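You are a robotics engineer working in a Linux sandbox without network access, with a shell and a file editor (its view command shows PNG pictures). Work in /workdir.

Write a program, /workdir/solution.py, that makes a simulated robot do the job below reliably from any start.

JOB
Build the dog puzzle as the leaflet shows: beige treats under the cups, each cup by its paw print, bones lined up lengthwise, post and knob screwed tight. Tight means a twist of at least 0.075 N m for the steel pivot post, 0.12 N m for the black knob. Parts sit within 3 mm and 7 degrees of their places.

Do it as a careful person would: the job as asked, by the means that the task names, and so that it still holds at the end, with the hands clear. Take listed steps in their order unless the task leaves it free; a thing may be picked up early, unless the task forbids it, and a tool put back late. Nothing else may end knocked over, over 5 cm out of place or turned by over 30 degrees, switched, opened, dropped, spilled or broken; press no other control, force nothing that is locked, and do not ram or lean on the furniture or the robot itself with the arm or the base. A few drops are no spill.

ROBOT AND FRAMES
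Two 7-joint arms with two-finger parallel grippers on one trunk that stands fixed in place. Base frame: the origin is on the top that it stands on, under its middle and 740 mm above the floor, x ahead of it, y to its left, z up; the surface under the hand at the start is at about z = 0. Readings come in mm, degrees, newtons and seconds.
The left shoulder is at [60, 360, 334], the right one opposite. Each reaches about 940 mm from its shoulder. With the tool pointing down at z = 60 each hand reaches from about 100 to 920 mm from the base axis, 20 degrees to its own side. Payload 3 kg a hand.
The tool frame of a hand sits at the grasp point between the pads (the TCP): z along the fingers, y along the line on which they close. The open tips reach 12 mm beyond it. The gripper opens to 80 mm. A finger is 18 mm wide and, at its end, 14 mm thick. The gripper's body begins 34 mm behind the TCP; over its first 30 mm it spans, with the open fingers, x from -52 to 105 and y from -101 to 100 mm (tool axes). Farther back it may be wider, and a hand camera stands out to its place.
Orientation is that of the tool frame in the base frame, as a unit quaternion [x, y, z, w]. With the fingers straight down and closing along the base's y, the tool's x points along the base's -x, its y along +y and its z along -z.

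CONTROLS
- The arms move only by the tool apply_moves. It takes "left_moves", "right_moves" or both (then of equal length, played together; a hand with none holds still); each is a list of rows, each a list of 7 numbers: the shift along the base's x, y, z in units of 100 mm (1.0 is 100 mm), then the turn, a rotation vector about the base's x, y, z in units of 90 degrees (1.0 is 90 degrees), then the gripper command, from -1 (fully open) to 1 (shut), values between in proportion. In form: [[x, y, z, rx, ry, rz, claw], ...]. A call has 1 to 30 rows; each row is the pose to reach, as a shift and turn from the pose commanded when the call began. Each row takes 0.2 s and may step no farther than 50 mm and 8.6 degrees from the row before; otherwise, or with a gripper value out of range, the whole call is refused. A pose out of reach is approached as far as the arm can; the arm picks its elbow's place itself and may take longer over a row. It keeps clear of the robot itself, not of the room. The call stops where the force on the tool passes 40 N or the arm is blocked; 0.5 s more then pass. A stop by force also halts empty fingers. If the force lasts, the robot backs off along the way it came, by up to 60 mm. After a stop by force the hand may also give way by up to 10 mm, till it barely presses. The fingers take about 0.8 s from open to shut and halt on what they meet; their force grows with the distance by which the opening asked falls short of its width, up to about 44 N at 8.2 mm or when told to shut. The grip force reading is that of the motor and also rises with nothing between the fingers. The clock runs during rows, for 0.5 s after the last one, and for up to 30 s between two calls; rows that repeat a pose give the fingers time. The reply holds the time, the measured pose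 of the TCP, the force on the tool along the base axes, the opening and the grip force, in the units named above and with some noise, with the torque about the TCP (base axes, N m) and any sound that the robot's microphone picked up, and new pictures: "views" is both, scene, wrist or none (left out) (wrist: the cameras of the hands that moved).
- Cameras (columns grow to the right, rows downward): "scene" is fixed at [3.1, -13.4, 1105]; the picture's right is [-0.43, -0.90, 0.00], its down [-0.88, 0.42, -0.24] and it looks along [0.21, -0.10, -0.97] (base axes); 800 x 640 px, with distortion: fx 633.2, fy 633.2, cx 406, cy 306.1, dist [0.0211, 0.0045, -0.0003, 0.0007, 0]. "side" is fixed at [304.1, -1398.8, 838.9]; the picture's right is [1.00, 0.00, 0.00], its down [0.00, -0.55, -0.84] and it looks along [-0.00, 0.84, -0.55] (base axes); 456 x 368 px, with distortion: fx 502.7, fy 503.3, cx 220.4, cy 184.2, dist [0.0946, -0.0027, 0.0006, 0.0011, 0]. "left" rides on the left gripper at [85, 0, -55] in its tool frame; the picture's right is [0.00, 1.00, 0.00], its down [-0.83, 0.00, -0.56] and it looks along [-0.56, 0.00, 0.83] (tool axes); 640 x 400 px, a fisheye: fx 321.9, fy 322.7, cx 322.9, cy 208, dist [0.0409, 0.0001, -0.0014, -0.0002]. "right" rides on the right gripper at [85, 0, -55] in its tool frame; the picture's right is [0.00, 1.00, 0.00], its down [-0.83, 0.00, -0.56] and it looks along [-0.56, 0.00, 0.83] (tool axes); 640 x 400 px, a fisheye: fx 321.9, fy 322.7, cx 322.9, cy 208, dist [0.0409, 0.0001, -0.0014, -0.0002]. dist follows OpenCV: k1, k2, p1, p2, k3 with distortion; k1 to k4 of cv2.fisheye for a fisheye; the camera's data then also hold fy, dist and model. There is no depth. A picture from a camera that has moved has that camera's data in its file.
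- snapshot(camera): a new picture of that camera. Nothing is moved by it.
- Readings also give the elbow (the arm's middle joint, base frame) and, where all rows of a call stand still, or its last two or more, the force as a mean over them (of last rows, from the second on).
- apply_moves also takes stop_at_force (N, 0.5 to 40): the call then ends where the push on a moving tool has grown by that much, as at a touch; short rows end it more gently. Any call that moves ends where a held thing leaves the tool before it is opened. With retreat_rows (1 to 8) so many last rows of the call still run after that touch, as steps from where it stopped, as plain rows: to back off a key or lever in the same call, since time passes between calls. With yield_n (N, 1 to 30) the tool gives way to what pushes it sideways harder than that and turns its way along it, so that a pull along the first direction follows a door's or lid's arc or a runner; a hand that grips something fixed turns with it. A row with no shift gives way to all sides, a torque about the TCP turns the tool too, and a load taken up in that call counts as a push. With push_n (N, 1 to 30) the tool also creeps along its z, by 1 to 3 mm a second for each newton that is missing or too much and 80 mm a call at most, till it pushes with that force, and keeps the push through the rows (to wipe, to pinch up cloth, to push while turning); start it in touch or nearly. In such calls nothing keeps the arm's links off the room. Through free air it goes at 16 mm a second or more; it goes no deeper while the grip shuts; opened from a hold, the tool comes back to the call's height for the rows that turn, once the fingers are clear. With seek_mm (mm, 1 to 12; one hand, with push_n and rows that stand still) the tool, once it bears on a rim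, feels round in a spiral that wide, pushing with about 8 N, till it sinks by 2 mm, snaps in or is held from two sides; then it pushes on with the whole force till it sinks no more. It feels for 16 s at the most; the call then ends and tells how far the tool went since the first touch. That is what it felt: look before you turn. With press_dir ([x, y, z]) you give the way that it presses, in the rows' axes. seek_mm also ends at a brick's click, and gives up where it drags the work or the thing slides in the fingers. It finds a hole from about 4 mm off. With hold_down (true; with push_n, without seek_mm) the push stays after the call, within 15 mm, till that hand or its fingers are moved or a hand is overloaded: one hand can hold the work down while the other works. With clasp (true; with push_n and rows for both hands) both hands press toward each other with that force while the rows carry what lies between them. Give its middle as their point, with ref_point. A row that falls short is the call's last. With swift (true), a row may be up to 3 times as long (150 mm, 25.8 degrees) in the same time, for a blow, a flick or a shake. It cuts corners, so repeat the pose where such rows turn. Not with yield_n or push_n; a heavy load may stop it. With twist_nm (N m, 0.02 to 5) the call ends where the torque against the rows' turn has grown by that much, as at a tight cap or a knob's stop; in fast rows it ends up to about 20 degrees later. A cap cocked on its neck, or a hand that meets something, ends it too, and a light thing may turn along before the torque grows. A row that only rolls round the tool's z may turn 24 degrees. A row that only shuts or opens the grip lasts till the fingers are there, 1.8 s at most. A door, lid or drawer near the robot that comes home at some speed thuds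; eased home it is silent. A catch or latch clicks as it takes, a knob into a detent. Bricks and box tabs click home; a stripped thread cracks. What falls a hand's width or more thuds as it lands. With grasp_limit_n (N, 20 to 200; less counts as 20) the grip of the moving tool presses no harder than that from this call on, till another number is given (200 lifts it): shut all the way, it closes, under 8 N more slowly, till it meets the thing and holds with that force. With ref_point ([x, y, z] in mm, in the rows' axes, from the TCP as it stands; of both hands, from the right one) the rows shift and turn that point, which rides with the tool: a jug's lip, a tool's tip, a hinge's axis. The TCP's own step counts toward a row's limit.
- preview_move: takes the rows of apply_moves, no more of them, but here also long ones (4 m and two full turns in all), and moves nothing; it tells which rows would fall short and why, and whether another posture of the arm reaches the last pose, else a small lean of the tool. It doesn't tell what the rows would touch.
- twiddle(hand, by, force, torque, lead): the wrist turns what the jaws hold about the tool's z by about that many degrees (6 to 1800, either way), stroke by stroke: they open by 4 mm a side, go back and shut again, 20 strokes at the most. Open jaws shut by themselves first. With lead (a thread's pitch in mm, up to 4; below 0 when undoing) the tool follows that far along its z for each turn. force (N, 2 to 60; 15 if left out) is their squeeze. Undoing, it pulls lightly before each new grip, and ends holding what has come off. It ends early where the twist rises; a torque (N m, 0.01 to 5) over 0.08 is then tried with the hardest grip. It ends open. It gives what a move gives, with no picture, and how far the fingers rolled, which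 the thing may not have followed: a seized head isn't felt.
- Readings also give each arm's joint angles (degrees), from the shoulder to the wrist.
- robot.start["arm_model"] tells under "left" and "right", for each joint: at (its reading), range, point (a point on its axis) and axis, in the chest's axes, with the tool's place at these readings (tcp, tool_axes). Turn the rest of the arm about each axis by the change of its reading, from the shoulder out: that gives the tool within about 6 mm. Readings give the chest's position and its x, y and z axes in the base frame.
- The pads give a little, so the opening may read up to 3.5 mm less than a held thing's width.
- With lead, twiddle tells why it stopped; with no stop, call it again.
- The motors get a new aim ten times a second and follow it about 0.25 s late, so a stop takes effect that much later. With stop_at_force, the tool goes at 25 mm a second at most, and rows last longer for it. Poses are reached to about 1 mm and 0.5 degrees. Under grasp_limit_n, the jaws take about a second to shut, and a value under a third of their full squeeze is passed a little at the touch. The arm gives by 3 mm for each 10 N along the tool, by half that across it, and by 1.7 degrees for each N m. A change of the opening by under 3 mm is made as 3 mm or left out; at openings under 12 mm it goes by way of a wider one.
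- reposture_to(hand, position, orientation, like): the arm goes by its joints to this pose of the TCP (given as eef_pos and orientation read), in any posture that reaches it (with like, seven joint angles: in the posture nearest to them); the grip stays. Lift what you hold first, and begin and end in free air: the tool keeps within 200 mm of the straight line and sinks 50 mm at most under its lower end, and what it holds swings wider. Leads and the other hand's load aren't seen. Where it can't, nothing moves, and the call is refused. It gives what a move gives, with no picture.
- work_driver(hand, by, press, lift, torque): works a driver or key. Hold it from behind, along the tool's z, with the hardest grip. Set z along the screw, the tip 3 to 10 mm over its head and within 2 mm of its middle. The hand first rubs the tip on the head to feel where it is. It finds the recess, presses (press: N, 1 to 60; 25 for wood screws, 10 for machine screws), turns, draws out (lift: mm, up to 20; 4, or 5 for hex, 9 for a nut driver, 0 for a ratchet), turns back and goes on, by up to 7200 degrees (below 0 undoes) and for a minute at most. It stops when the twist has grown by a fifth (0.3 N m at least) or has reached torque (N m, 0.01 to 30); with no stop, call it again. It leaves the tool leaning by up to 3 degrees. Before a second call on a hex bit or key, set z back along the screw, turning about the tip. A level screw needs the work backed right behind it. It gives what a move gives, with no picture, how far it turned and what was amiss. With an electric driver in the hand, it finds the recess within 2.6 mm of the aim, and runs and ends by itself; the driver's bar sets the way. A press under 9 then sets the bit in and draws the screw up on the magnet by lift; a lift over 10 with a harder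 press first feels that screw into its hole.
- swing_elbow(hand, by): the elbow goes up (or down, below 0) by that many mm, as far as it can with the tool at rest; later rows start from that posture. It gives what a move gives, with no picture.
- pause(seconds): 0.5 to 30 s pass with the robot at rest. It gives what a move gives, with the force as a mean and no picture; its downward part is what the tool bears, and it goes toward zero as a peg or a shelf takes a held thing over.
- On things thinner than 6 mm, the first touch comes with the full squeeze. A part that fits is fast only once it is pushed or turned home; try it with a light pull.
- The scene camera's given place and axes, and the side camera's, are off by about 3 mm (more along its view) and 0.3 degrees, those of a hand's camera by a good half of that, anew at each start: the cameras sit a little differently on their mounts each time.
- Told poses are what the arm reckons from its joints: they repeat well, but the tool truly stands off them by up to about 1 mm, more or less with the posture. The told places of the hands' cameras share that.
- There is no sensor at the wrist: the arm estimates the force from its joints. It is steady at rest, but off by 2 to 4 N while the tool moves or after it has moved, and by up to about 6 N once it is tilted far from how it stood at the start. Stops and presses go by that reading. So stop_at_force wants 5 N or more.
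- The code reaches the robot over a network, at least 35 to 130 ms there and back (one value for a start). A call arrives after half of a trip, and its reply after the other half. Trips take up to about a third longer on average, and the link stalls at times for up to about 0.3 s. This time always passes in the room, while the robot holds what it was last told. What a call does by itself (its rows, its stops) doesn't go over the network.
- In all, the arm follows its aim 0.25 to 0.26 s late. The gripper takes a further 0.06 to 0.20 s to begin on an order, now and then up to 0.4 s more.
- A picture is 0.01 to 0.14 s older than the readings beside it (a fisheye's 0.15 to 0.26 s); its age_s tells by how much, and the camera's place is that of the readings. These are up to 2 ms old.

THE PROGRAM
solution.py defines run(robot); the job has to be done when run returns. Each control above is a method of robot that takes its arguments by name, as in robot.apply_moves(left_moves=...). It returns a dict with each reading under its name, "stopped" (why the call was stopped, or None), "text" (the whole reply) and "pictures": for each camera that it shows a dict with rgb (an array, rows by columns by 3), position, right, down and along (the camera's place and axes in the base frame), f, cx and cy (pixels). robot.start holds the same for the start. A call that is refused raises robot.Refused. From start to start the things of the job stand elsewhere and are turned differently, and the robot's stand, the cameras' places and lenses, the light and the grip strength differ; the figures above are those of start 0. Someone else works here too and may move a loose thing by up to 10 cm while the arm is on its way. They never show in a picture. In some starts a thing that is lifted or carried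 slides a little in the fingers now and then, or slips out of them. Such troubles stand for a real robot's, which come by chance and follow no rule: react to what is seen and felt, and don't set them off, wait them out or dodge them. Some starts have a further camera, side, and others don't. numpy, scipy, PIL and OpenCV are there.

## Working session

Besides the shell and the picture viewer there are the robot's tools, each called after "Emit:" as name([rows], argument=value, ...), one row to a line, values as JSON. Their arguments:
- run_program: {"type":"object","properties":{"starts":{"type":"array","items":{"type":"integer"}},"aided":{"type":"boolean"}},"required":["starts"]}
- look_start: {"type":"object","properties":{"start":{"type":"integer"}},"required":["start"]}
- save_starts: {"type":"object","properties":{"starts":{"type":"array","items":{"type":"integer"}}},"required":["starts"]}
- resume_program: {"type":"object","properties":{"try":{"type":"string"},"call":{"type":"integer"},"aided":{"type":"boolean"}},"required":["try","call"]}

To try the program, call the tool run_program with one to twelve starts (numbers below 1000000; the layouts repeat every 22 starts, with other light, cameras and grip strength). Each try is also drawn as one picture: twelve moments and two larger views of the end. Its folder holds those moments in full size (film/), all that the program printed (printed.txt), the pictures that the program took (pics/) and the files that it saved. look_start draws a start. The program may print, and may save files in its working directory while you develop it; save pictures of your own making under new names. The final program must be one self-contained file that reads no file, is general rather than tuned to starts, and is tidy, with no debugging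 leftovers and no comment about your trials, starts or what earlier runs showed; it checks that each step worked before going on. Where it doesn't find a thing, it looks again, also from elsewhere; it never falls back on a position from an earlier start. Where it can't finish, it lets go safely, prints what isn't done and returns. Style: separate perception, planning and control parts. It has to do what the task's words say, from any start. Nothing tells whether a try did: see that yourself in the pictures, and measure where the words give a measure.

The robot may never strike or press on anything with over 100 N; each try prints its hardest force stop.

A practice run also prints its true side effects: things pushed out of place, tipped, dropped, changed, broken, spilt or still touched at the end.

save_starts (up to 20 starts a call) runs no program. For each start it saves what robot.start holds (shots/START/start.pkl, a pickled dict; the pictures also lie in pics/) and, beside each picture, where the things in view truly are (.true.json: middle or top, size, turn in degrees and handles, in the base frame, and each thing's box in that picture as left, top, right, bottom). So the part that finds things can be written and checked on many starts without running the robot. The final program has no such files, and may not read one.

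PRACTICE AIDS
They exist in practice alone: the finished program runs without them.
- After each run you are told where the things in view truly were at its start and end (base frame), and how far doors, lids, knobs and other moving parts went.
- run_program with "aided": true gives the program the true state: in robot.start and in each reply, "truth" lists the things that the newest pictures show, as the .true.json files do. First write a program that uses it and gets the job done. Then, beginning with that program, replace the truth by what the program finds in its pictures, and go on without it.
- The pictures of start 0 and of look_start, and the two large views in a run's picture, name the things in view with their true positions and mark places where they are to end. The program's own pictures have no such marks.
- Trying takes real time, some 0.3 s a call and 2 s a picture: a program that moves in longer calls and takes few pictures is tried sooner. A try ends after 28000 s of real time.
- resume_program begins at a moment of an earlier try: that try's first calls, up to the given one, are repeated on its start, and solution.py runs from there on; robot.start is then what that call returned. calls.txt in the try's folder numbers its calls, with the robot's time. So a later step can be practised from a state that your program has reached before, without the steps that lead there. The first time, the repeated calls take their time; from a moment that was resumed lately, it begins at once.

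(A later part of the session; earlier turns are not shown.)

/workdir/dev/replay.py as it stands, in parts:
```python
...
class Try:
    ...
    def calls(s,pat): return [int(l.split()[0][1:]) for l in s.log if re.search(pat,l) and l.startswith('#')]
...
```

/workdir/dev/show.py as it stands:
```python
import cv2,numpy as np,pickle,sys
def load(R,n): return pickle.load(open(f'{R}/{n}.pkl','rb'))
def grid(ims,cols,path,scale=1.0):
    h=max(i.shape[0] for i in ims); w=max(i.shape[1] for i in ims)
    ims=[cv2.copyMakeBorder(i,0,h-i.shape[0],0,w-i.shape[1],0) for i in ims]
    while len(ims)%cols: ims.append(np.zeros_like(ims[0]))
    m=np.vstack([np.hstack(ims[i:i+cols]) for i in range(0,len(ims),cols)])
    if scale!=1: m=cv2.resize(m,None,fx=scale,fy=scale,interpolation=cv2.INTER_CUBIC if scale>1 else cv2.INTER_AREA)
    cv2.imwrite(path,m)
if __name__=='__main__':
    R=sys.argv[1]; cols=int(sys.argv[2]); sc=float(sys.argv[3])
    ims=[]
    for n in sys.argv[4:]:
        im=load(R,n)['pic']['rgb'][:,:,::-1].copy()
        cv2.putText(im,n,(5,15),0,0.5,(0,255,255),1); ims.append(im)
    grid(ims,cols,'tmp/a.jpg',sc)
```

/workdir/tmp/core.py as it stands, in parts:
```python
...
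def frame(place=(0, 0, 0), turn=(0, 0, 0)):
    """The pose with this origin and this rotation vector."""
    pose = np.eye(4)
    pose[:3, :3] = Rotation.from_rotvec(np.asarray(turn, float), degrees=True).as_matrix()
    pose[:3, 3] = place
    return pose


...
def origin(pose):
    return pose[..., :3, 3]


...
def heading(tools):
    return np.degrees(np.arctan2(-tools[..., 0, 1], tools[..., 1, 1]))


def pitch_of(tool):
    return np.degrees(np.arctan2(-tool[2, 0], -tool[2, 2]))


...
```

Emit:
run_program(starts=[9,12,26,19], aided=true)

```text
start 9: the program ran to its end; ended at 1157 s after 418 calls; force stops 0; side effects: none; picture: runs/024_start9/film.png
truly, at the start (base frame, mm): puzzle board middle [284.0, 186.0, 15.0], turned 96.0 degrees; beige dog treat middle [165.0, 387.0, 8.0], turned -107.0 degrees; red hiding cup middle [351.0, 670.0, 26.0], turned 18.0 degrees; beige dog treat middle [314.0, 522.0, 8.0], turned 87.0 degrees; blue hiding cup middle [211.0, 555.0, 26.0], turned -111.0 degrees; beige dog treat middle [272.0, 395.0, 8.0], turned 32.0 degrees; yellow hiding cup middle [463.0, 346.0, 26.0], turned 100.0 degrees; beige dog treat middle [239.0, 448.0, 8.0], turned -70.0 degrees; green hiding cup middle [595.0, 529.0, 26.0], turned -156.0 degrees; orange treat bone middle [122.0, -106.0, 11.0], turned -98.0 degrees; brown dog treat middle [381.0, 392.0, 8.0], turned -105.0 degrees; brown dog treat middle [438.0, 451.0, 8.0], turned 166.0 degrees; teal treat bone middle [322.0, -114.0, 11.0], turned -111.0 degrees; brown dog treat middle [501.0, 463.0, 8.0], turned -94.0 degrees; brown dog treat middle [324.0, 441.0, 8.0], turned 28.0 degrees; white cover bone middle [431.0, -178.0, 8.0], turned -79.0 degrees
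truly, at the end (base frame, mm): puzzle board middle [285.0, 187.0, 15.0], turned 96.0 degrees; beige dog treat middle [164.0, 387.0, 8.0], turned -107.0 degrees; red hiding cup middle [338.0, 70.0, 49.0], turned -117.0 degrees; beige dog treat middle [339.0, 69.0, 22.0], turned -94.0 degrees; blue hiding cup middle [255.0, 61.0, 49.0], turned 174.0 degrees; beige dog treat middle [256.0, 61.0, 22.0], turned -72.0 degrees; yellow hiding cup middle [314.0, 313.0, 49.0], turned 160.0 degrees; beige dog treat middle [314.0, 312.0, 22.0], turned -55.0 degrees; green hiding cup middle [230.0, 303.0, 49.0], turned -111.0 degrees; orange treat bone middle [284.0, 186.0, 56.0], turned -84.0 degrees; brown dog treat middle [290.0, 137.0, 56.0], turned -165.0 degrees; brown dog treat middle [289.0, 135.0, 77.0], turned 106.0 degrees; teal treat bone middle [284.0, 186.0, 77.0], turned -84.0 degrees; brown dog treat middle [279.0, 237.0, 78.0], turned -49.0 degrees; brown dog treat middle [280.0, 237.0, 57.0], turned -107.0 degrees; white cover bone middle [285.0, 187.0, 95.0], turned -85.0 degrees
the cup doesn't go over the beige treat
no arm can take the beige treat where it lies
no arm can take the beige treat where it lies
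no arm can take the beige treat where it lies
no arm can take the beige treat where it lies
no arm can take the beige treat where it lies
the right arm has no clear way

start 12: the program ran to its end; ended at 473 s after 234 calls; force stops 0; side effects: none; picture: runs/024_start12/film.png
truly, at the start (base frame, mm): puzzle board middle [305.0, 190.0, 15.0], turned -90.0 degrees; beige dog treat middle [177.0, 327.0, 8.0], turned -55.0 degrees; red hiding cup middle [348.0, 604.0, 26.0], turned 112.0 degrees; beige dog treat middle [195.0, 508.0, 8.0], turned -141.0 degrees; blue hiding cup middle [231.0, 593.0, 26.0], turned 146.0 degrees; beige dog treat middle [282.0, 460.0, 8.0], turned -82.0 degrees; yellow hiding cup middle [472.0, 282.0, 26.0], turned -12.0 degrees; beige dog treat middle [224.0, 425.0, 8.0], turned -110.0 degrees; green hiding cup middle [473.0, 597.0, 26.0], turned -95.0 degrees; orange treat bone middle [157.0, -70.0, 11.0], turned -21.0 degrees; brown dog treat middle [416.0, 398.0, 8.0], turned 157.0 degrees; brown dog treat middle [344.0, 521.0, 8.0], turned 135.0 degrees; teal treat bone middle [288.0, -92.0, 11.0], turned -90.0 degrees; brown dog treat middle [581.0, 287.0, 8.0], turned 101.0 degrees; brown dog treat middle [473.0, 397.0, 8.0], turned -77.0 degrees; white cover bone middle [455.0, -164.0, 8.0], turned 81.0 degrees
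truly, at the end (base frame, mm): puzzle board middle [338.0, 181.0, 15.0], turned -98.0 degrees; beige dog treat middle [192.0, 270.0, 8.0], turned -53.0 degrees; red hiding cup middle [350.0, 604.0, 26.0], turned 112.0 degrees; beige dog treat middle [399.0, 295.0, 22.0], turned 50.0 degrees; blue hiding cup middle [231.0, 593.0, 26.0], turned 146.0 degrees; beige dog treat middle [316.0, 308.0, 22.0], turned 52.0 degrees; yellow hiding cup middle [471.0, 281.0, 26.0], turned 4.0 degrees; beige dog treat middle [279.0, 66.0, 22.0], turned -58.0 degrees; green hiding cup middle [473.0, 597.0, 26.0], turned -95.0 degrees; orange treat bone middle [157.0, -70.0, 11.0], turned -21.0 degrees; brown dog treat middle [416.0, 398.0, 8.0], turned 157.0 degrees; brown dog treat middle [344.0, 521.0, 8.0], turned 135.0 degrees; teal treat bone middle [288.0, -92.0, 11.0], turned -90.0 degrees; brown dog treat middle [581.0, 287.0, 8.0], turned 101.0 degrees; brown dog treat middle [473.0, 397.0, 8.0], turned -77.0 degrees; white cover bone middle [455.0, -164.0, 8.0], turned 81.0 degrees
the left arm has no clear way
the cup doesn't go over the beige treat
the beige treat isn't between the fingers
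the beige treat isn't between the fingers
the beige treat isn't between the fingers
the beige treat isn't between the fingers
the beige treat isn't between the fingers
the board isn't where it was
the board isn't where it was
the board isn't where it was
the board isn't where it was
the board isn't where it was
the board isn't where it was
Not done: red cup, blue cup, yellow cup, green cup, post, spacer, orange bone, brown treat, brown treat, teal bone, brown treat, brown treat, white bone, collar, knob

start 26: the program ran to its end; ended at 1101 s after 444 calls; force stops 1, the hardest at 40 N; side effects: none; picture: runs/024_start26/film.png
truly, at the start (base frame, mm): puzzle board middle [257.0, 181.0, 15.0], turned 89.0 degrees; beige dog treat middle [188.0, 377.0, 8.0], turned 138.0 degrees; red hiding cup middle [318.0, 570.0, 26.0], turned -77.0 degrees; beige dog treat middle [149.0, 477.0, 8.0], turned -141.0 degrees; blue hiding cup middle [132.0, 587.0, 26.0], turned 16.0 degrees; beige dog treat middle [241.0, 419.0, 8.0], turned -47.0 degrees; yellow hiding cup middle [425.0, 359.0, 26.0], turned -111.0 degrees; beige dog treat middle [283.0, 481.0, 8.0], turned -108.0 degrees; green hiding cup middle [532.0, 568.0, 26.0], turned 165.0 degrees; orange treat bone middle [210.0, -105.0, 11.0], turned 80.0 degrees; brown dog treat middle [357.0, 391.0, 8.0], turned -80.0 degrees; brown dog treat middle [356.0, 439.0, 8.0], turned 144.0 degrees; teal treat bone middle [305.0, -137.0, 11.0], turned -98.0 degrees; brown dog treat middle [516.0, 343.0, 8.0], turned 75.0 degrees; brown dog treat middle [452.0, 542.0, 8.0], turned -93.0 degrees; white cover bone middle [434.0, -200.0, 8.0], turned -31.0 degrees
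truly, at the end (base frame, mm): puzzle board middle [259.0, 186.0, 15.0], turned 92.0 degrees; beige dog treat middle [216.0, 306.0, 22.0], turned -121.0 degrees; red hiding cup middle [305.0, 66.0, 49.0], turned 133.0 degrees; beige dog treat middle [300.0, 311.0, 22.0], turned -162.0 degrees; blue hiding cup middle [221.0, 62.0, 49.0], turned -88.0 degrees; beige dog treat middle [220.0, 64.0, 22.0], turned 26.0 degrees; yellow hiding cup middle [298.0, 309.0, 49.0], turned -81.0 degrees; beige dog treat middle [303.0, 65.0, 22.0], turned -127.0 degrees; green hiding cup middle [214.0, 307.0, 49.0], turned -165.0 degrees; orange treat bone middle [259.0, 186.0, 56.0], turned 92.0 degrees; brown dog treat middle [261.0, 136.0, 57.0], turned 85.0 degrees; teal treat bone middle [259.0, 186.0, 77.0], turned -89.0 degrees; brown dog treat middle [261.0, 135.0, 78.0], turned 135.0 degrees; brown dog treat middle [258.0, 237.0, 77.0], turned -167.0 degrees; white cover bone middle [259.0, 186.0, 95.0], turned 92.0 degrees; brass collar middle [259.0, 186.0, 110.0], turned 19.0 degrees
the right arm was stopped: the arm fell short
the right arm was stopped: stopped in row 3 (right hand): the force on the tool passed its limit at 40 N (the readings are from after the stop); the commanded pose is now the measured one
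the right arm was stopped: the arm fell short
the fingers met something on their way down to the beige treat

start 19: the program ran to its end; ended at 586 s after 261 calls; force stops 0; side effects: puzzle bone orange is still touched; picture: runs/024_start19/film.png
truly, at the start (base frame, mm): puzzle board middle [286.0, -190.0, 15.0], turned -95.0 degrees; beige dog treat middle [125.0, -104.0, 8.0], turned -68.0 degrees; red hiding cup middle [330.0, 240.0, 26.0], turned 13.0 degrees; beige dog treat middle [198.0, 89.0, 8.0], turned 87.0 degrees; blue hiding cup middle [167.0, 206.0, 26.0], turned -98.0 degrees; beige dog treat middle [266.0, 26.0, 8.0], turned -99.0 degrees; yellow hiding cup middle [490.0, -173.0, 26.0], turned -154.0 degrees; beige dog treat middle [249.0, 141.0, 8.0], turned 169.0 degrees; green hiding cup middle [555.0, 184.0, 26.0], turned 54.0 degrees; orange treat bone middle [200.0, -478.0, 11.0], turned -129.0 degrees; brown dog treat middle [408.0, 37.0, 8.0], turned -98.0 degrees; brown dog treat middle [395.0, 103.0, 8.0], turned -91.0 degrees; teal treat bone middle [309.0, -499.0, 11.0], turned -91.0 degrees; brown dog treat middle [600.0, -122.0, 8.0], turned -147.0 degrees; brown dog treat middle [490.0, 18.0, 8.0], turned 114.0 degrees; white cover bone middle [444.0, -571.0, 8.0], turned 59.0 degrees
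truly, at the end (base frame, mm): puzzle board middle [289.0, -174.0, 15.0], turned -94.0 degrees; beige dog treat middle [239.0, -294.0, 22.0], turned -65.0 degrees; red hiding cup middle [256.0, -49.0, 49.0], turned -62.0 degrees; beige dog treat middle [339.0, -55.0, 22.0], turned 72.0 degrees; blue hiding cup middle [339.0, -55.0, 49.0], turned -157.0 degrees; beige dog treat middle [256.0, -49.0, 22.0], turned -111.0 degrees; yellow hiding cup middle [238.0, -293.0, 49.0], turned 132.0 degrees; beige dog treat middle [322.0, -299.0, 22.0], turned -116.0 degrees; green hiding cup middle [322.0, -299.0, 49.0], turned -5.0 degrees; orange treat bone middle [368.0, -330.0, 553.0], turned 0.0 degrees; brown dog treat middle [408.0, 37.0, 8.0], turned -98.0 degrees; brown dog treat middle [395.0, 103.0, 8.0], turned -91.0 degrees; teal treat bone middle [310.0, -499.0, 11.0], turned -91.0 degrees; brown dog treat middle [600.0, -122.0, 8.0], turned -147.0 degrees; brown dog treat middle [490.0, 18.0, 8.0], turned 114.0 degrees; white cover bone middle [444.0, -571.0, 8.0], turned 59.0 degrees
the fingers missed the orange bone
the fingers missed the orange bone
the fingers missed the orange bone
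the fingers missed the orange bone
the fingers missed the orange bone
the fingers missed the orange bone
Not done: orange bone, brown treat, brown treat, teal bone, brown treat, brown treat, white bone, collar, knob
```

```bash
cd /workdir; python3 dev/sum.py 024; python3 dev/acc.py 024
```

```text
== 024_start12
 0 beige tre|#23 t78    pv: right hand would fall short: row 1 (row 1: the arm would meet the robot's body; short by 9.0 mm and 0.0 degrees; no clear posture reaches the last pose fro
 0 beige tre|#42 t111 rest beige treat [-1.1 1.2 0.7] 0.00 0.51 1.00
 1 beige tre|#47 t128 REFUSED reposture_to it found no way there; nothing moved
 1 beige tre|#50 t130 REFUSED reposture_to it found no way there; nothing moved
 1 beige tre|#53 t132 REFUSED reposture_to it found no way there; nothing moved
 1 beige tre|#56 t136 REFUSED reposture_to it found no way there; nothing moved
 1 beige tre|#56 t136 PRINT the left arm has no clear way
 1 beige tre|#59 t140 plan beige treat [193.9 508.2 0.0] left 28.12 -150.00 (p=8, o=0.0, s=0.0, k=0.0) [-87.5 12.7 49.9 157.0 154.0 -25.1 17.0] 45.00 direct
 1 beige tre|#71 t180 held [0.2 0.2 -3.5] [-0.0 0.4 0.0] 0.78 0.73 22.30
 3 beige tre|#96 t222 plan yellow cup [469.9 283.7 0.0] right 24.87 90.00 (p=30, o=0, s=0.0, k=0.0) [60.4 44.5 -3.8 90.7 45.5 25.4 -70.1] 165.00 [182.0 326.3 2.5]
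 3 beige tre|#106 t251 held [-0.5 -0.2 -0.1] [0.0 -0.5 0.0] 0.28 0.85 20.60
 3 beige tre|#106 t251 rake [175.0 328.3 0.0] 0.61 [181.3 326.6 49.6] [10.4 -59.1 0.0]
 3 beige tre|#107 t251    pv: right hand would fall short: row 1 (row 1: the arm would meet the robot's body; short by 14.0 mm and 0.0 degrees; no clear posture reaches the last pose 
 3 beige tre|#108 t251    pv: right hand would fall short: row 1 (row 1: the arm would meet the robot's body; short by 14.0 mm and 0.0 degrees; no clear posture reaches the last pose 
 3 beige tre|#108 t251 PRINT the cup doesn't go over the beige treat
 3 beige tre|#112 t258 held [-0.6 0.1 0.1] [-0.0 -0.5 0.0] 0.29 0.85 20.60
 3 beige tre|#117 t265 plan yellow cup [470.5 284.4 0.0] right 24.39 105.00 (p=30, o=-7, s=0.0, k=0.0) [56.9 45.2 -2.6 87.6 45.2 35.4 -84.5] 180.00 [181.2 326.6 2.5]
 3 beige tre|#127 t294 rake [174.7 327.8 0.0] 0.58 [188.6 325.5 50.4] [10.4 -59.1 0.0]
 3 beige tre|#143 t323 seen [190.5 270.8 0.0] 0.67 8.95 False
 3 beige tre|#146 t327 bottom [191.0 270.8 0.5] 0.17 1.00 [-1.5 -0.0 17.9]
 3 beige tre|#146 t327 PRINT the beige treat isn't between the fingers
 3 beige tre|#154 t342 bottom [191.2 271.0 0.9] 0.30 1.00 [3.6 -0.5 16.0]
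 3 beige tre|#154 t342 PRINT the beige treat isn't between the fingers
 3 beige tre|#162 t356 bottom [191.2 270.9 1.1] 0.31 1.00 [2.8 -0.3 16.4]
 3 beige tre|#162 t356 PRINT the beige treat isn't between the fingers
 3 beige tre|#170 t370 bottom [191.1 271.1 0.9] 0.30 1.00 [3.1 -0.3 16.2]
 3 beige tre|#170 t370 PRINT the beige treat isn't between the fingers
 3 beige tre|#178 t384 bottom [191.0 270.9 0.8] 0.27 1.00 [2.6 -0.1 16.0]
 3 beige tre|#178 t384 PRINT the beige treat isn't between the fingers
 3 beige tre|#178 t384 FAILED too many setbacks
...
 4 red cup  |#225 t459 PRINT Not done: red cup, blue cup, yellow cup, green cup, post, spacer, orange bone, brown treat, brown treat, teal bone, brown treat, brown treat, white bone, 
 4 red cup  |#234 t473 END real 475.88 cpu 145.53
== 024_start19
 3 beige tre|#89 t174 rest beige treat [-0.7 -1.0 2.9] 0.00 0.55 1.00
 6 yellow cu|#137 t252 base board [-2.0 -0.3 0.3] -0.22 1.00 0.35
 8 post     |#178 t402 twiddle True 345.00 [286.0, -189.9, 102.9]
 8 post     |#179 t414 twiddle True 2.00 [285.9, -189.8, 102.8]
 8 post     |#182 t418 rest post [-1.8 -1.0 -5.5] 0.00 0.62 1.00
 9 spacer   |#183 t421 SWING [-9.6 -0.1 9.8 0.1 1.4 -0.1 -0.7] [14.0 -27.2 -35.5 41.0 17.8 -18.9 -38.8] 2.70
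 9 spacer   |#197 t440 lower True 33.35 [0.1 -0.3 33.4] [-1.4 0.6 2.2]
 9 spacer   |#198 t447    stopped: stopped in row 3 (left hand): it sank and bears again, or is held from two sides; the commanded pose is now the measured one
 9 spacer   |#198 t447 seek [-1.1 0.2 -4.9]
 10 orange b|#202 t452 plan orange bone [202.7 -478.9 0.0] left 33.81 51.38 (p=-38, o=57.0, s=0.0, k=0.0) [74.7 58.9 -1.6 68.3 52.3 41.2 88.3] -45.00 [495.0 135.0 0.0]
 10 orange b|#204 t461 plan orange bone [200.1 -478.3 0.0] right 36.64 -128.93 (p=-45, o=57.0, s=0.0, k=0.0) [21.4 60.0 -86.8 166.9 75.1 104.0 -13.0] -45.00 [495.0 135.0 0.0]
 10 orange b|#213 t485 PRINT the fingers missed the orange bone
 10 orange b|#216 t489 plan orange bone [201.8 -479.1 0.0] right 32.03 -128.88 (p=-45, o=57.0, s=0.0, k=0.0) [21.5 59.5 -86.8 166.8 75.1 103.6 -12.7] -45.00 [495.0 135.0 0.0]
 10 orange b|#222 t504 PRINT the fingers missed the orange bone
 10 orange b|#225 t508 plan orange bone [202.2 -479.1 0.0] right 30.80 -128.57 (p=-45, o=57.0, s=0.0, k=0.0) [21.6 59.3 -86.8 166.7 75.0 103.4 -12.7] -45.00 [495.0 135.0 0.0]
 10 orange b|#231 t524 PRINT the fingers missed the orange bone
 10 orange b|#234 t528 plan orange bone [202.7 -479.1 0.0] right 28.95 -127.96 (p=-45, o=57.0, s=0.0, k=0.0) [21.7 59.1 -86.7 166.4 74.7 103.2 -12.8] -45.00 [495.0 135.0 0.0]
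 10 orange b|#240 t542 PRINT the fingers missed the orange bone
 10 orange b|#243 t546 plan orange bone [203.1 -479.6 0.0] right 27.96 -127.73 (p=-45, o=57.0, s=0.0, k=0.0) [21.7 58.9 -86.7 166.2 74.5 103.0 -12.8] -45.00 [495.0 135.0 0.0]
 10 orange b|#249 t560 PRINT the fingers missed the orange bone
 10 orange b|#252 t564 plan orange bone [203.8 -479.7 0.0] right 27.17 -127.37 (p=-45, o=57.0, s=0.0, k=0.0) [21.8 58.7 -86.7 166.1 74.4 102.8 -12.7] -45.00 [495.0 135.0 0.0]
 10 orange b|#258 t579 PRINT the fingers missed the orange bone
 10 orange b|#258 t579 PRINT Not done: orange bone, brown treat, brown treat, teal bone, brown treat, brown treat, white bone, collar, knob
 10 orange b|#261 t586 END real 542.14 cpu 91.84
== 024_start26
 0 beige tre|#32 t94 base board [2.0 -0.2 -0.7] -0.01 0.95 0.76
 0 beige tre|#38 t100 rest beige treat [-1.0 -0.6 2.1] 0.00 0.48 1.00
 2 beige tre|#57 t134 plan beige treat [148.6 477.4 0.0] left 43.08 60.00 (p=-45, o=0.0, s=0.0, k=0.0) [-55.0 -4.3 -0.9 170.4 3.4 59.0 1.2] 30.00 direct
 2 beige tre|#69 t161 SWING [-24.4 0.1 24.5 -0.2 0.2 -0.0 -0.1] [54.5 4.3 1.3 -13.2 19.8 6.8 11.0] 2.90
 2 beige tre|#70 t162 held [0.0 0.2 2.4] [-0.1 -0.2 -0.0] 0.68 0.74 22.10
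 2 beige tre|#76 t173 rest beige treat [-0.1 -0.0 -0.6] 0.00 0.31 1.00
 3 beige tre|#76 t173 plan yellow cup [423.4 359.5 0.0] right 12.64 135.00 (p=30, o=0, s=0.0, k=0.0) [58.2 61.6 -0.8 56.2 35.1 60.0 -94.4] 180.00 [193.7 378.3 2.5]
 3 beige tre|#88 t222 rake [186.5 377.3 0.0] 0.84 [193.3 377.8 50.0] [60.0 0.0 0.0]
 3 beige tre|#101 t241 plan beige treat [247.1 379.2 0.0] right 27.02 -120.00 (p=8, o=0.0, s=0.0, k=0.0) [58.0 70.0 36.9 49.5 -33.3 76.7 -153.9] 165.00 direct
 3 beige tre|#105 t254 PRINT the right arm was stopped: the arm fell short
 3 beige tre|#108 t259 plan beige treat [248.0 378.7 0.0] right 25.44 -120.00 (p=8, o=0.0, s=0.0, k=0.0) [57.9 69.9 36.9 49.7 -33.3 76.7 -153.9] 165.00 direct
 3 beige tre|#112 t271    stopped: stopped in row 3 (right hand): the force on the tool passed its limit at 40 N (the readings are from after the stop); the commanded pose is now the 
 3 beige tre|#112 t271 PRINT the right arm was stopped: stopped in row 3 (right hand): the force on the tool passed its limit at 40 N (the readings are from after the stop); the comma
 3 beige tre|#115 t275 plan beige treat [247.8 379.0 0.0] right 25.50 -120.00 (p=8, o=0.0, s=0.0, k=0.0) [57.9 70.0 36.9 49.5 -33.3 76.7 -153.9] 165.00 direct
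 3 beige tre|#119 t287 PRINT the right arm was stopped: the arm fell short
 3 beige tre|#122 t292 plan beige treat [247.7 378.8 0.0] right 25.81 -120.00 (p=8, o=0.0, s=0.0, k=0.0) [57.9 69.9 36.9 49.7 -33.3 76.7 -153.9] 165.00 direct
 3 beige tre|#127 t305 PRINT the fingers met something on their way down to the beige treat
 3 beige tre|#130 t309 plan beige treat [247.9 378.9 0.0] right 31.73 60.00 (p=0, o=0.0, s=0.0, k=0.0) [52.8 63.5 37.6 65.5 -37.9 62.6 31.5] 165.00 direct
 3 beige tre|#143 t342 base board [2.3 5.7 2.2] 2.01 0.54 0.47
 6 yellow cu|#200 t433 base board [-2.4 1.1 0.4] -0.02 0.99 0.44
 7 green cup|#208 t443 search green cup [298.4 310.3] []
 7 green cup|#210 t447 search green cup [375.0 231.7] []
 7 green cup|#212 t453 search green cup [145.0 231.7] []
 7 green cup|#216 t463 search green cup [375.0 481.7] [531.3 567.2 0.0]
 8 post     |#249 t519 lower True 8.84 [0.4 0.6 8.8] [1.5 0.0 -2.0]
 8 post     |#250 t529    stopped: stopped in row 3 (right hand): it sank and bears again, or is held from two sides; the commanded pose is now the measured one
 8 post     |#250 t529 seek [0.3 -2.7 1.8]
 8 post     |#255 t621 twiddle True 355.00 [259.0, 186.6, 102.7]
 8 post     |#256 t632 twiddle True 2.00 [259.1, 186.4, 102.5]
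 8 post     |#259 t636 rest post [-0.3 0.3 -0.6] 0.00 0.46 1.00
...
 18 knob    |#438 t1093 twiddle True 2.00 [258.7, 186.2, 133.6]
 18 knob    |#444 t1101 END real 1160.62 cpu 188.19
== 024_start9
 3 beige tre|#74 t161 plan yellow cup [463.7 345.0 0.0] right 35.14 60.00 (p=36, o=-7, s=0.0, k=0.0) [59.9 50.4 0.2 88.1 -1.6 5.5 1.5] 180.00 [171.2 388.5 2.5]
 3 beige tre|#88 t211 held [0.7 0.0 0.0] [-0.1 1.8 0.0] 0.26 0.87 20.70
 3 beige tre|#88 t211 rake [164.1 387.0 0.0] 0.66 [177.2 388.6 50.9] [32.9 -12.0 0.0]
 3 beige tre|#92 t215 PRINT the cup doesn't go over the beige treat
 3 beige tre|#96 t222 held [0.1 -0.3 -0.2] [0.2 0.1 -0.0] 0.34 0.87 20.70
 3 beige tre|#101 t229 PRINT no arm can take the beige treat where it lies
 3 beige tre|#104 t263 PRINT no arm can take the beige treat where it lies
 3 beige tre|#107 t296 PRINT no arm can take the beige treat where it lies
 3 beige tre|#110 t330 PRINT no arm can take the beige treat where it lies
 3 beige tre|#113 t363 PRINT no arm can take the beige treat where it lies
 3 beige tre|#113 t363 FAILED too many setbacks
 4 red cup  |#125 t412 SWING [-21.0 -0.1 21.0 0.2 -0.2 -0.2 0.1] [45.6 -3.4 0.9 1.9 -0.1 1.5 -20.9] 2.50
 8 post     |#196 t532 bottom [450.0 77.1 5.6] 0.48 0.73 [-1.4 2.2 84.9]
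 8 post     |#208 t636 twiddle True 344.00 [284.6, 186.4, 103.2]
 8 post     |#209 t648 twiddle True 18.00 [284.5, 186.5, 103.1]
 8 post     |#212 t652 rest post [0.8 2.2 -5.6] 0.00 0.55 1.00
 10 orange b|#234 t703 REFUSED reposture_to it found no way there; nothing moved
 10 orange b|#236 t704 REFUSED reposture_to it found no way there; nothing moved
 10 orange b|#239 t707 REFUSED reposture_to it found no way there; nothing moved
 10 orange b|#242 t710 REFUSED reposture_to it found no way there; nothing moved
 10 orange b|#242 t710 PRINT the right arm has no clear way
 12 brown tr|#294 t802 REFUSED reposture_to it found no way there; nothing moved
 12 brown tr|#296 t804 REFUSED reposture_to it found no way there; nothing moved
 12 brown tr|#306 t817 rest brown treat [-0.7 -1.1 2.6] 0.00 0.41 1.00
 15 brown tr|#358 t901 rest brown treat [-1.1 -0.2 -0.7] 0.00 0.46 1.00
 18 knob    |#395 t960 seen [426.3 19.7 0.0] 0.27 1.21 False
 18 knob    |#411 t1134 twiddle True 677.00 [284.9, 186.8, 134.0]
 18 knob    |#412 t1147 twiddle True 2.00 [285.6, 186.4, 133.9]
 18 knob    |#418 t1157 END real 1353.90 cpu 405.78
024_start12 bei 2.6 2.6 0.4 | cup  | bro  | bon 
024_start19 bei 0.5 0.5 1.3 0.5 | cup 0.5 0.5 0.6 0.5 | bro  | bon 
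024_start26 bei 2.3 1.9 3.7 3.3 | cup 0.5 0.7 1.3 1.3 | bro 1.0 1.2 1.1 0.1 | bon 0.0 0.0 0.0
024_start9 bei 1.2 0.3 0.7 | cup 1.5 1.0 0.3 1.1 | bro 1.8 1.4 0.4 0.4 | bon 1.4 1.4 0.0
```

```bash
cd /workdir && cat > dev/calls.py <<'E'
"""python3 dev/calls.py TRY first last [side]: the calls in short."""
import sys; sys.path.insert(0,'dev')
from replay import *
T=Try(sys.argv[1])
for n in range(int(sys.argv[2]),int(sys.argv[3])+1):
    name,kw,rep=T.rec[n]
    side=kw.get('hand') or ('left' if 'left_moves' in kw else 'right')
    if not isinstance(rep,dict): print(n,'REFUSED',side,np.round(kw['position']),np.round(kw['like'])); continue
    if name=='preview_move': print(n,'pv',rep['text'][:110]); continue
    p=frame(rep[side+'_eef_pos'],Rotation.from_quat(rep[side+'_orientation']).as_rotvec(degrees=True))
    b=[t for t in rep.get('truth') or [] if 'board' in t['name']]
    print(n,name[:5],side[0],origin(p).round(1),f'h{heading(p):.0f} p{pitch_of(p):.0f}',np.round(rep[side+'_joint angles']).astype(int),'w',rep[side+'_gripper_width'],'F',rep[side+'_wrist_force'],(rep.get('stopped') or '')[17:75],re.findall(r'out of reach[^\n]*',rep['text'])[:1] or '',b and (b[0]['centre'][:2],b[0]['yaw']) or '')
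E
python3 dev/calls.py 024_start26 102 128 | cut -c1-330
```

```text
102 repos r [247.6 379.5  91.4] h-120 p8 [  58   70   36   50  -32   76 -154] w 32.0 F [0.0, -0.6, -2.0]   ([258.0, 192.0], 92.0)
103 apply r [247.6 379.3  92.2] h-120 p8 [  58   70   36   50  -32   76 -154] w 39.1 F [0.4, -0.4, -2.1]   ([258.0, 192.0], 92.0)
104 pv every row is in reach
105 apply r [247.5 379.9  41. ] h-120 p8 [  60   75   34   47  -33   73 -155] w 38.8 F [1.3, 3.0, 6.5]   ([258.0, 192.0], 92.0)
106 apply r [247. 380.  41.] h-120 p8 [  60   75   34   46  -33   74 -155] w 48.6 F [0.3, -0.1, 0.2]   ([258.0, 192.0], 92.0)
107 apply r [247.9 378.7 155.9] h-120 p8 [  58   64   37   50  -30   81 -154] w 49.0 F [1.2, 0.9, -0.3]   ([258.0, 192.0], 92.0)
108 apply r [248.  378.8 155.6] h-120 p8 [  58   64   37   50  -30   81 -154] w 49.0 F [1.2, 0.6, -0.1]   ([258.0, 192.0], 92.0)
109 repos r [247.6 379.   92.5] h-120 p8 [  58   69   35   50  -32   76 -154] w 49.0 F [-0.5, 0.5, -1.0]   ([258.0, 192.0], 92.0)
110 apply r [248.  378.7  92.1] h-120 p8 [  58   69   35   50  -32   76 -154] w 38.8 F [0.3, 0.3, -0.7]   ([258.0, 192.0], 92.0)
111 pv every row is in reach
112 apply r [247.9 377.9  41.3] h-120 p8 [  60   74   34   48  -32   73 -155] w 38.8 F [0.6, 0.8, -1.5] (right hand): the force on the tool passed its limit at 40  ([258.0, 192.0], 92.0)
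113 apply r [248.4 378.6  41.7] h-120 p8 [  60   74   34   47  -32   73 -155] w 49.0 F [0.2, 1.0, -1.5]   ([258.0, 192.0], 92.0)
114 apply r [248.2 378.3 161.6] h-120 p8 [  58   64   36   50  -30   82 -155] w 49.0 F [1.3, 1.1, -0.3]   ([258.0, 192.0], 92.0)
115 apply r [248.3 378.4 161.6] h-120 p8 [  58   64   36   50  -30   82 -155] w 49.0 F [1.3, 0.9, -0.8]   ([258.0, 192.0], 92.0)
116 repos r [247.8 379.4  92.1] h-120 p8 [  59   69   34   50  -31   76 -155] w 49.0 F [1.0, 0.5, -0.5]   ([258.0, 192.0], 92.0)
117 apply r [247.7 379.4  91.9] h-120 p8 [  59   69   34   50  -31   76 -155] w 38.8 F [0.9, 0.3, -0.4]   ([258.0, 192.0], 92.0)
118 pv every row is in reach
119 apply r [249.2 379.5  41. ] h-120 p8 [  60   75   33   46  -32   73 -155] w 38.8 F [1.5, 1.0, 8.4]   ([258.0, 192.0], 92.0)
120 apply r [248.9 379.5  41.1] h-120 p8 [  61   75   33   46  -32   74 -155] w 48.6 F [0.5, 1.0, 0.3]   ([258.0, 192.0], 92.0)
121 apply r [248.  378.5 155.5] h-120 p8 [  58   64   35   50  -29   81 -155] w 49.0 F [0.4, 1.1, -1.1]   ([258.0, 192.0], 92.0)
122 apply r [248.1 378.7 155.4] h-120 p8 [  58   64   35   50  -29   81 -155] w 49.0 F [0.4, 0.9, -0.7]   ([258.0, 192.0], 92.0)
123 repos r [247.4 379.1  92.7] h-120 p8 [  59   69   34   50  -30   76 -155] w 49.0 F [1.2, -0.8, -1.0]   ([258.0, 192.0], 92.0)
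124 apply r [247.4 378.8  91.6] h-120 p8 [  59   69   34   50  -30   76 -155] w 38.8 F [1.4, -0.2, -0.9]   ([258.0, 192.0], 92.0)
125 pv every row is in reach
126 apply r [248.5 380.3  38.5] h-120 p8 [  61   75   32   46  -31   73 -156] w 38.8 F [2.5, 3.7, 3.3]   ([258.0, 192.0], 92.0)
127 apply r [247.7 379.5  33.7] h-120 p8 [  61   75   32   46  -31   72 -156] w 38.8 F [0.7, 3.9, -0.8] (right hand): the force on the tool changed by as much as   ([258.0, 192.0], 92.0)
128 apply r [246.8 379.9  34.4] h-120 p8 [  61   75   32   46  -31   73 -156] w 47.9 F [0.1, 5.1, -1.5]   ([259.0, 190.0], 91.0)
```

```bash
cd /workdir && python3 - <<'E'
import sys; sys.path.insert(0,'dev')
from replay import *
for R in ('024_start12','024_start19','024_start26','024_start9'):
    T=Try(R); last=None
    for n,(name,kw,rep) in enumerate(T.rec):
        if isinstance(rep,dict):
            for t in rep.get('truth') or []:
                if 'board' in t['name']:
                    v=np.r_[t['centre'][:2],t['yaw']]
                    if last is None or abs(v-last).max()>1.5: print(R,n,v); last=v
E
```

```text
024_start12 0 [305. 190. -90.]
024_start12 179 [338. 181. -98.]
024_start19 0 [ 286. -190.  -95.]
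024_start19 259 [ 289. -174.  -94.]
024_start26 0 [257. 181.  89.]
024_start26 75 [258. 183.  90.]
024_start26 76 [258. 192.  92.]
024_start26 128 [259. 190.  91.]
024_start26 129 [259. 188.  91.]
024_start26 250 [260. 186.  92.]
024_start9 0 [284. 186.  96.]
```

```bash
cd /workdir && wc -l src/*.py dev/*.py && ls runs | tail -20
```

```text
   286 src/a_parts.py
   422 src/b_see.py
   170 src/c_kin.py
   383 src/d_plan.py
   179 src/e_control.py
   456 src/f_job.py
    26 dev/acc.py
    39 dev/base.py
    21 dev/bias.py
    12 dev/calls.py
    38 dev/cam.py
    12 dev/e1.py
     4 dev/e10.py
    12 dev/e11.py
    25 dev/e12.py
    28 dev/e2.py
    34 dev/e3.py
    21 dev/e4.py
    15 dev/e5.py
    35 dev/e6.py
    18 dev/e7.py
    36 dev/e8.py
    36 dev/e9.py
    86 dev/harness.py
    75 dev/meas.py
    55 dev/replay.py
    16 dev/show.py
    26 dev/sum.py
    49 dev/t_plan.py
    38 dev/t_see.py
  2653 total
013_start52
013_start53
013_start54
014_start0
015_start10
016_start10
017_start10
018_start10
019_start10
020_start9
021_start10
022_start4
023_start2
023_start3
023_start4
023_start5
024_start12
024_start19
024_start26
024_start9
```

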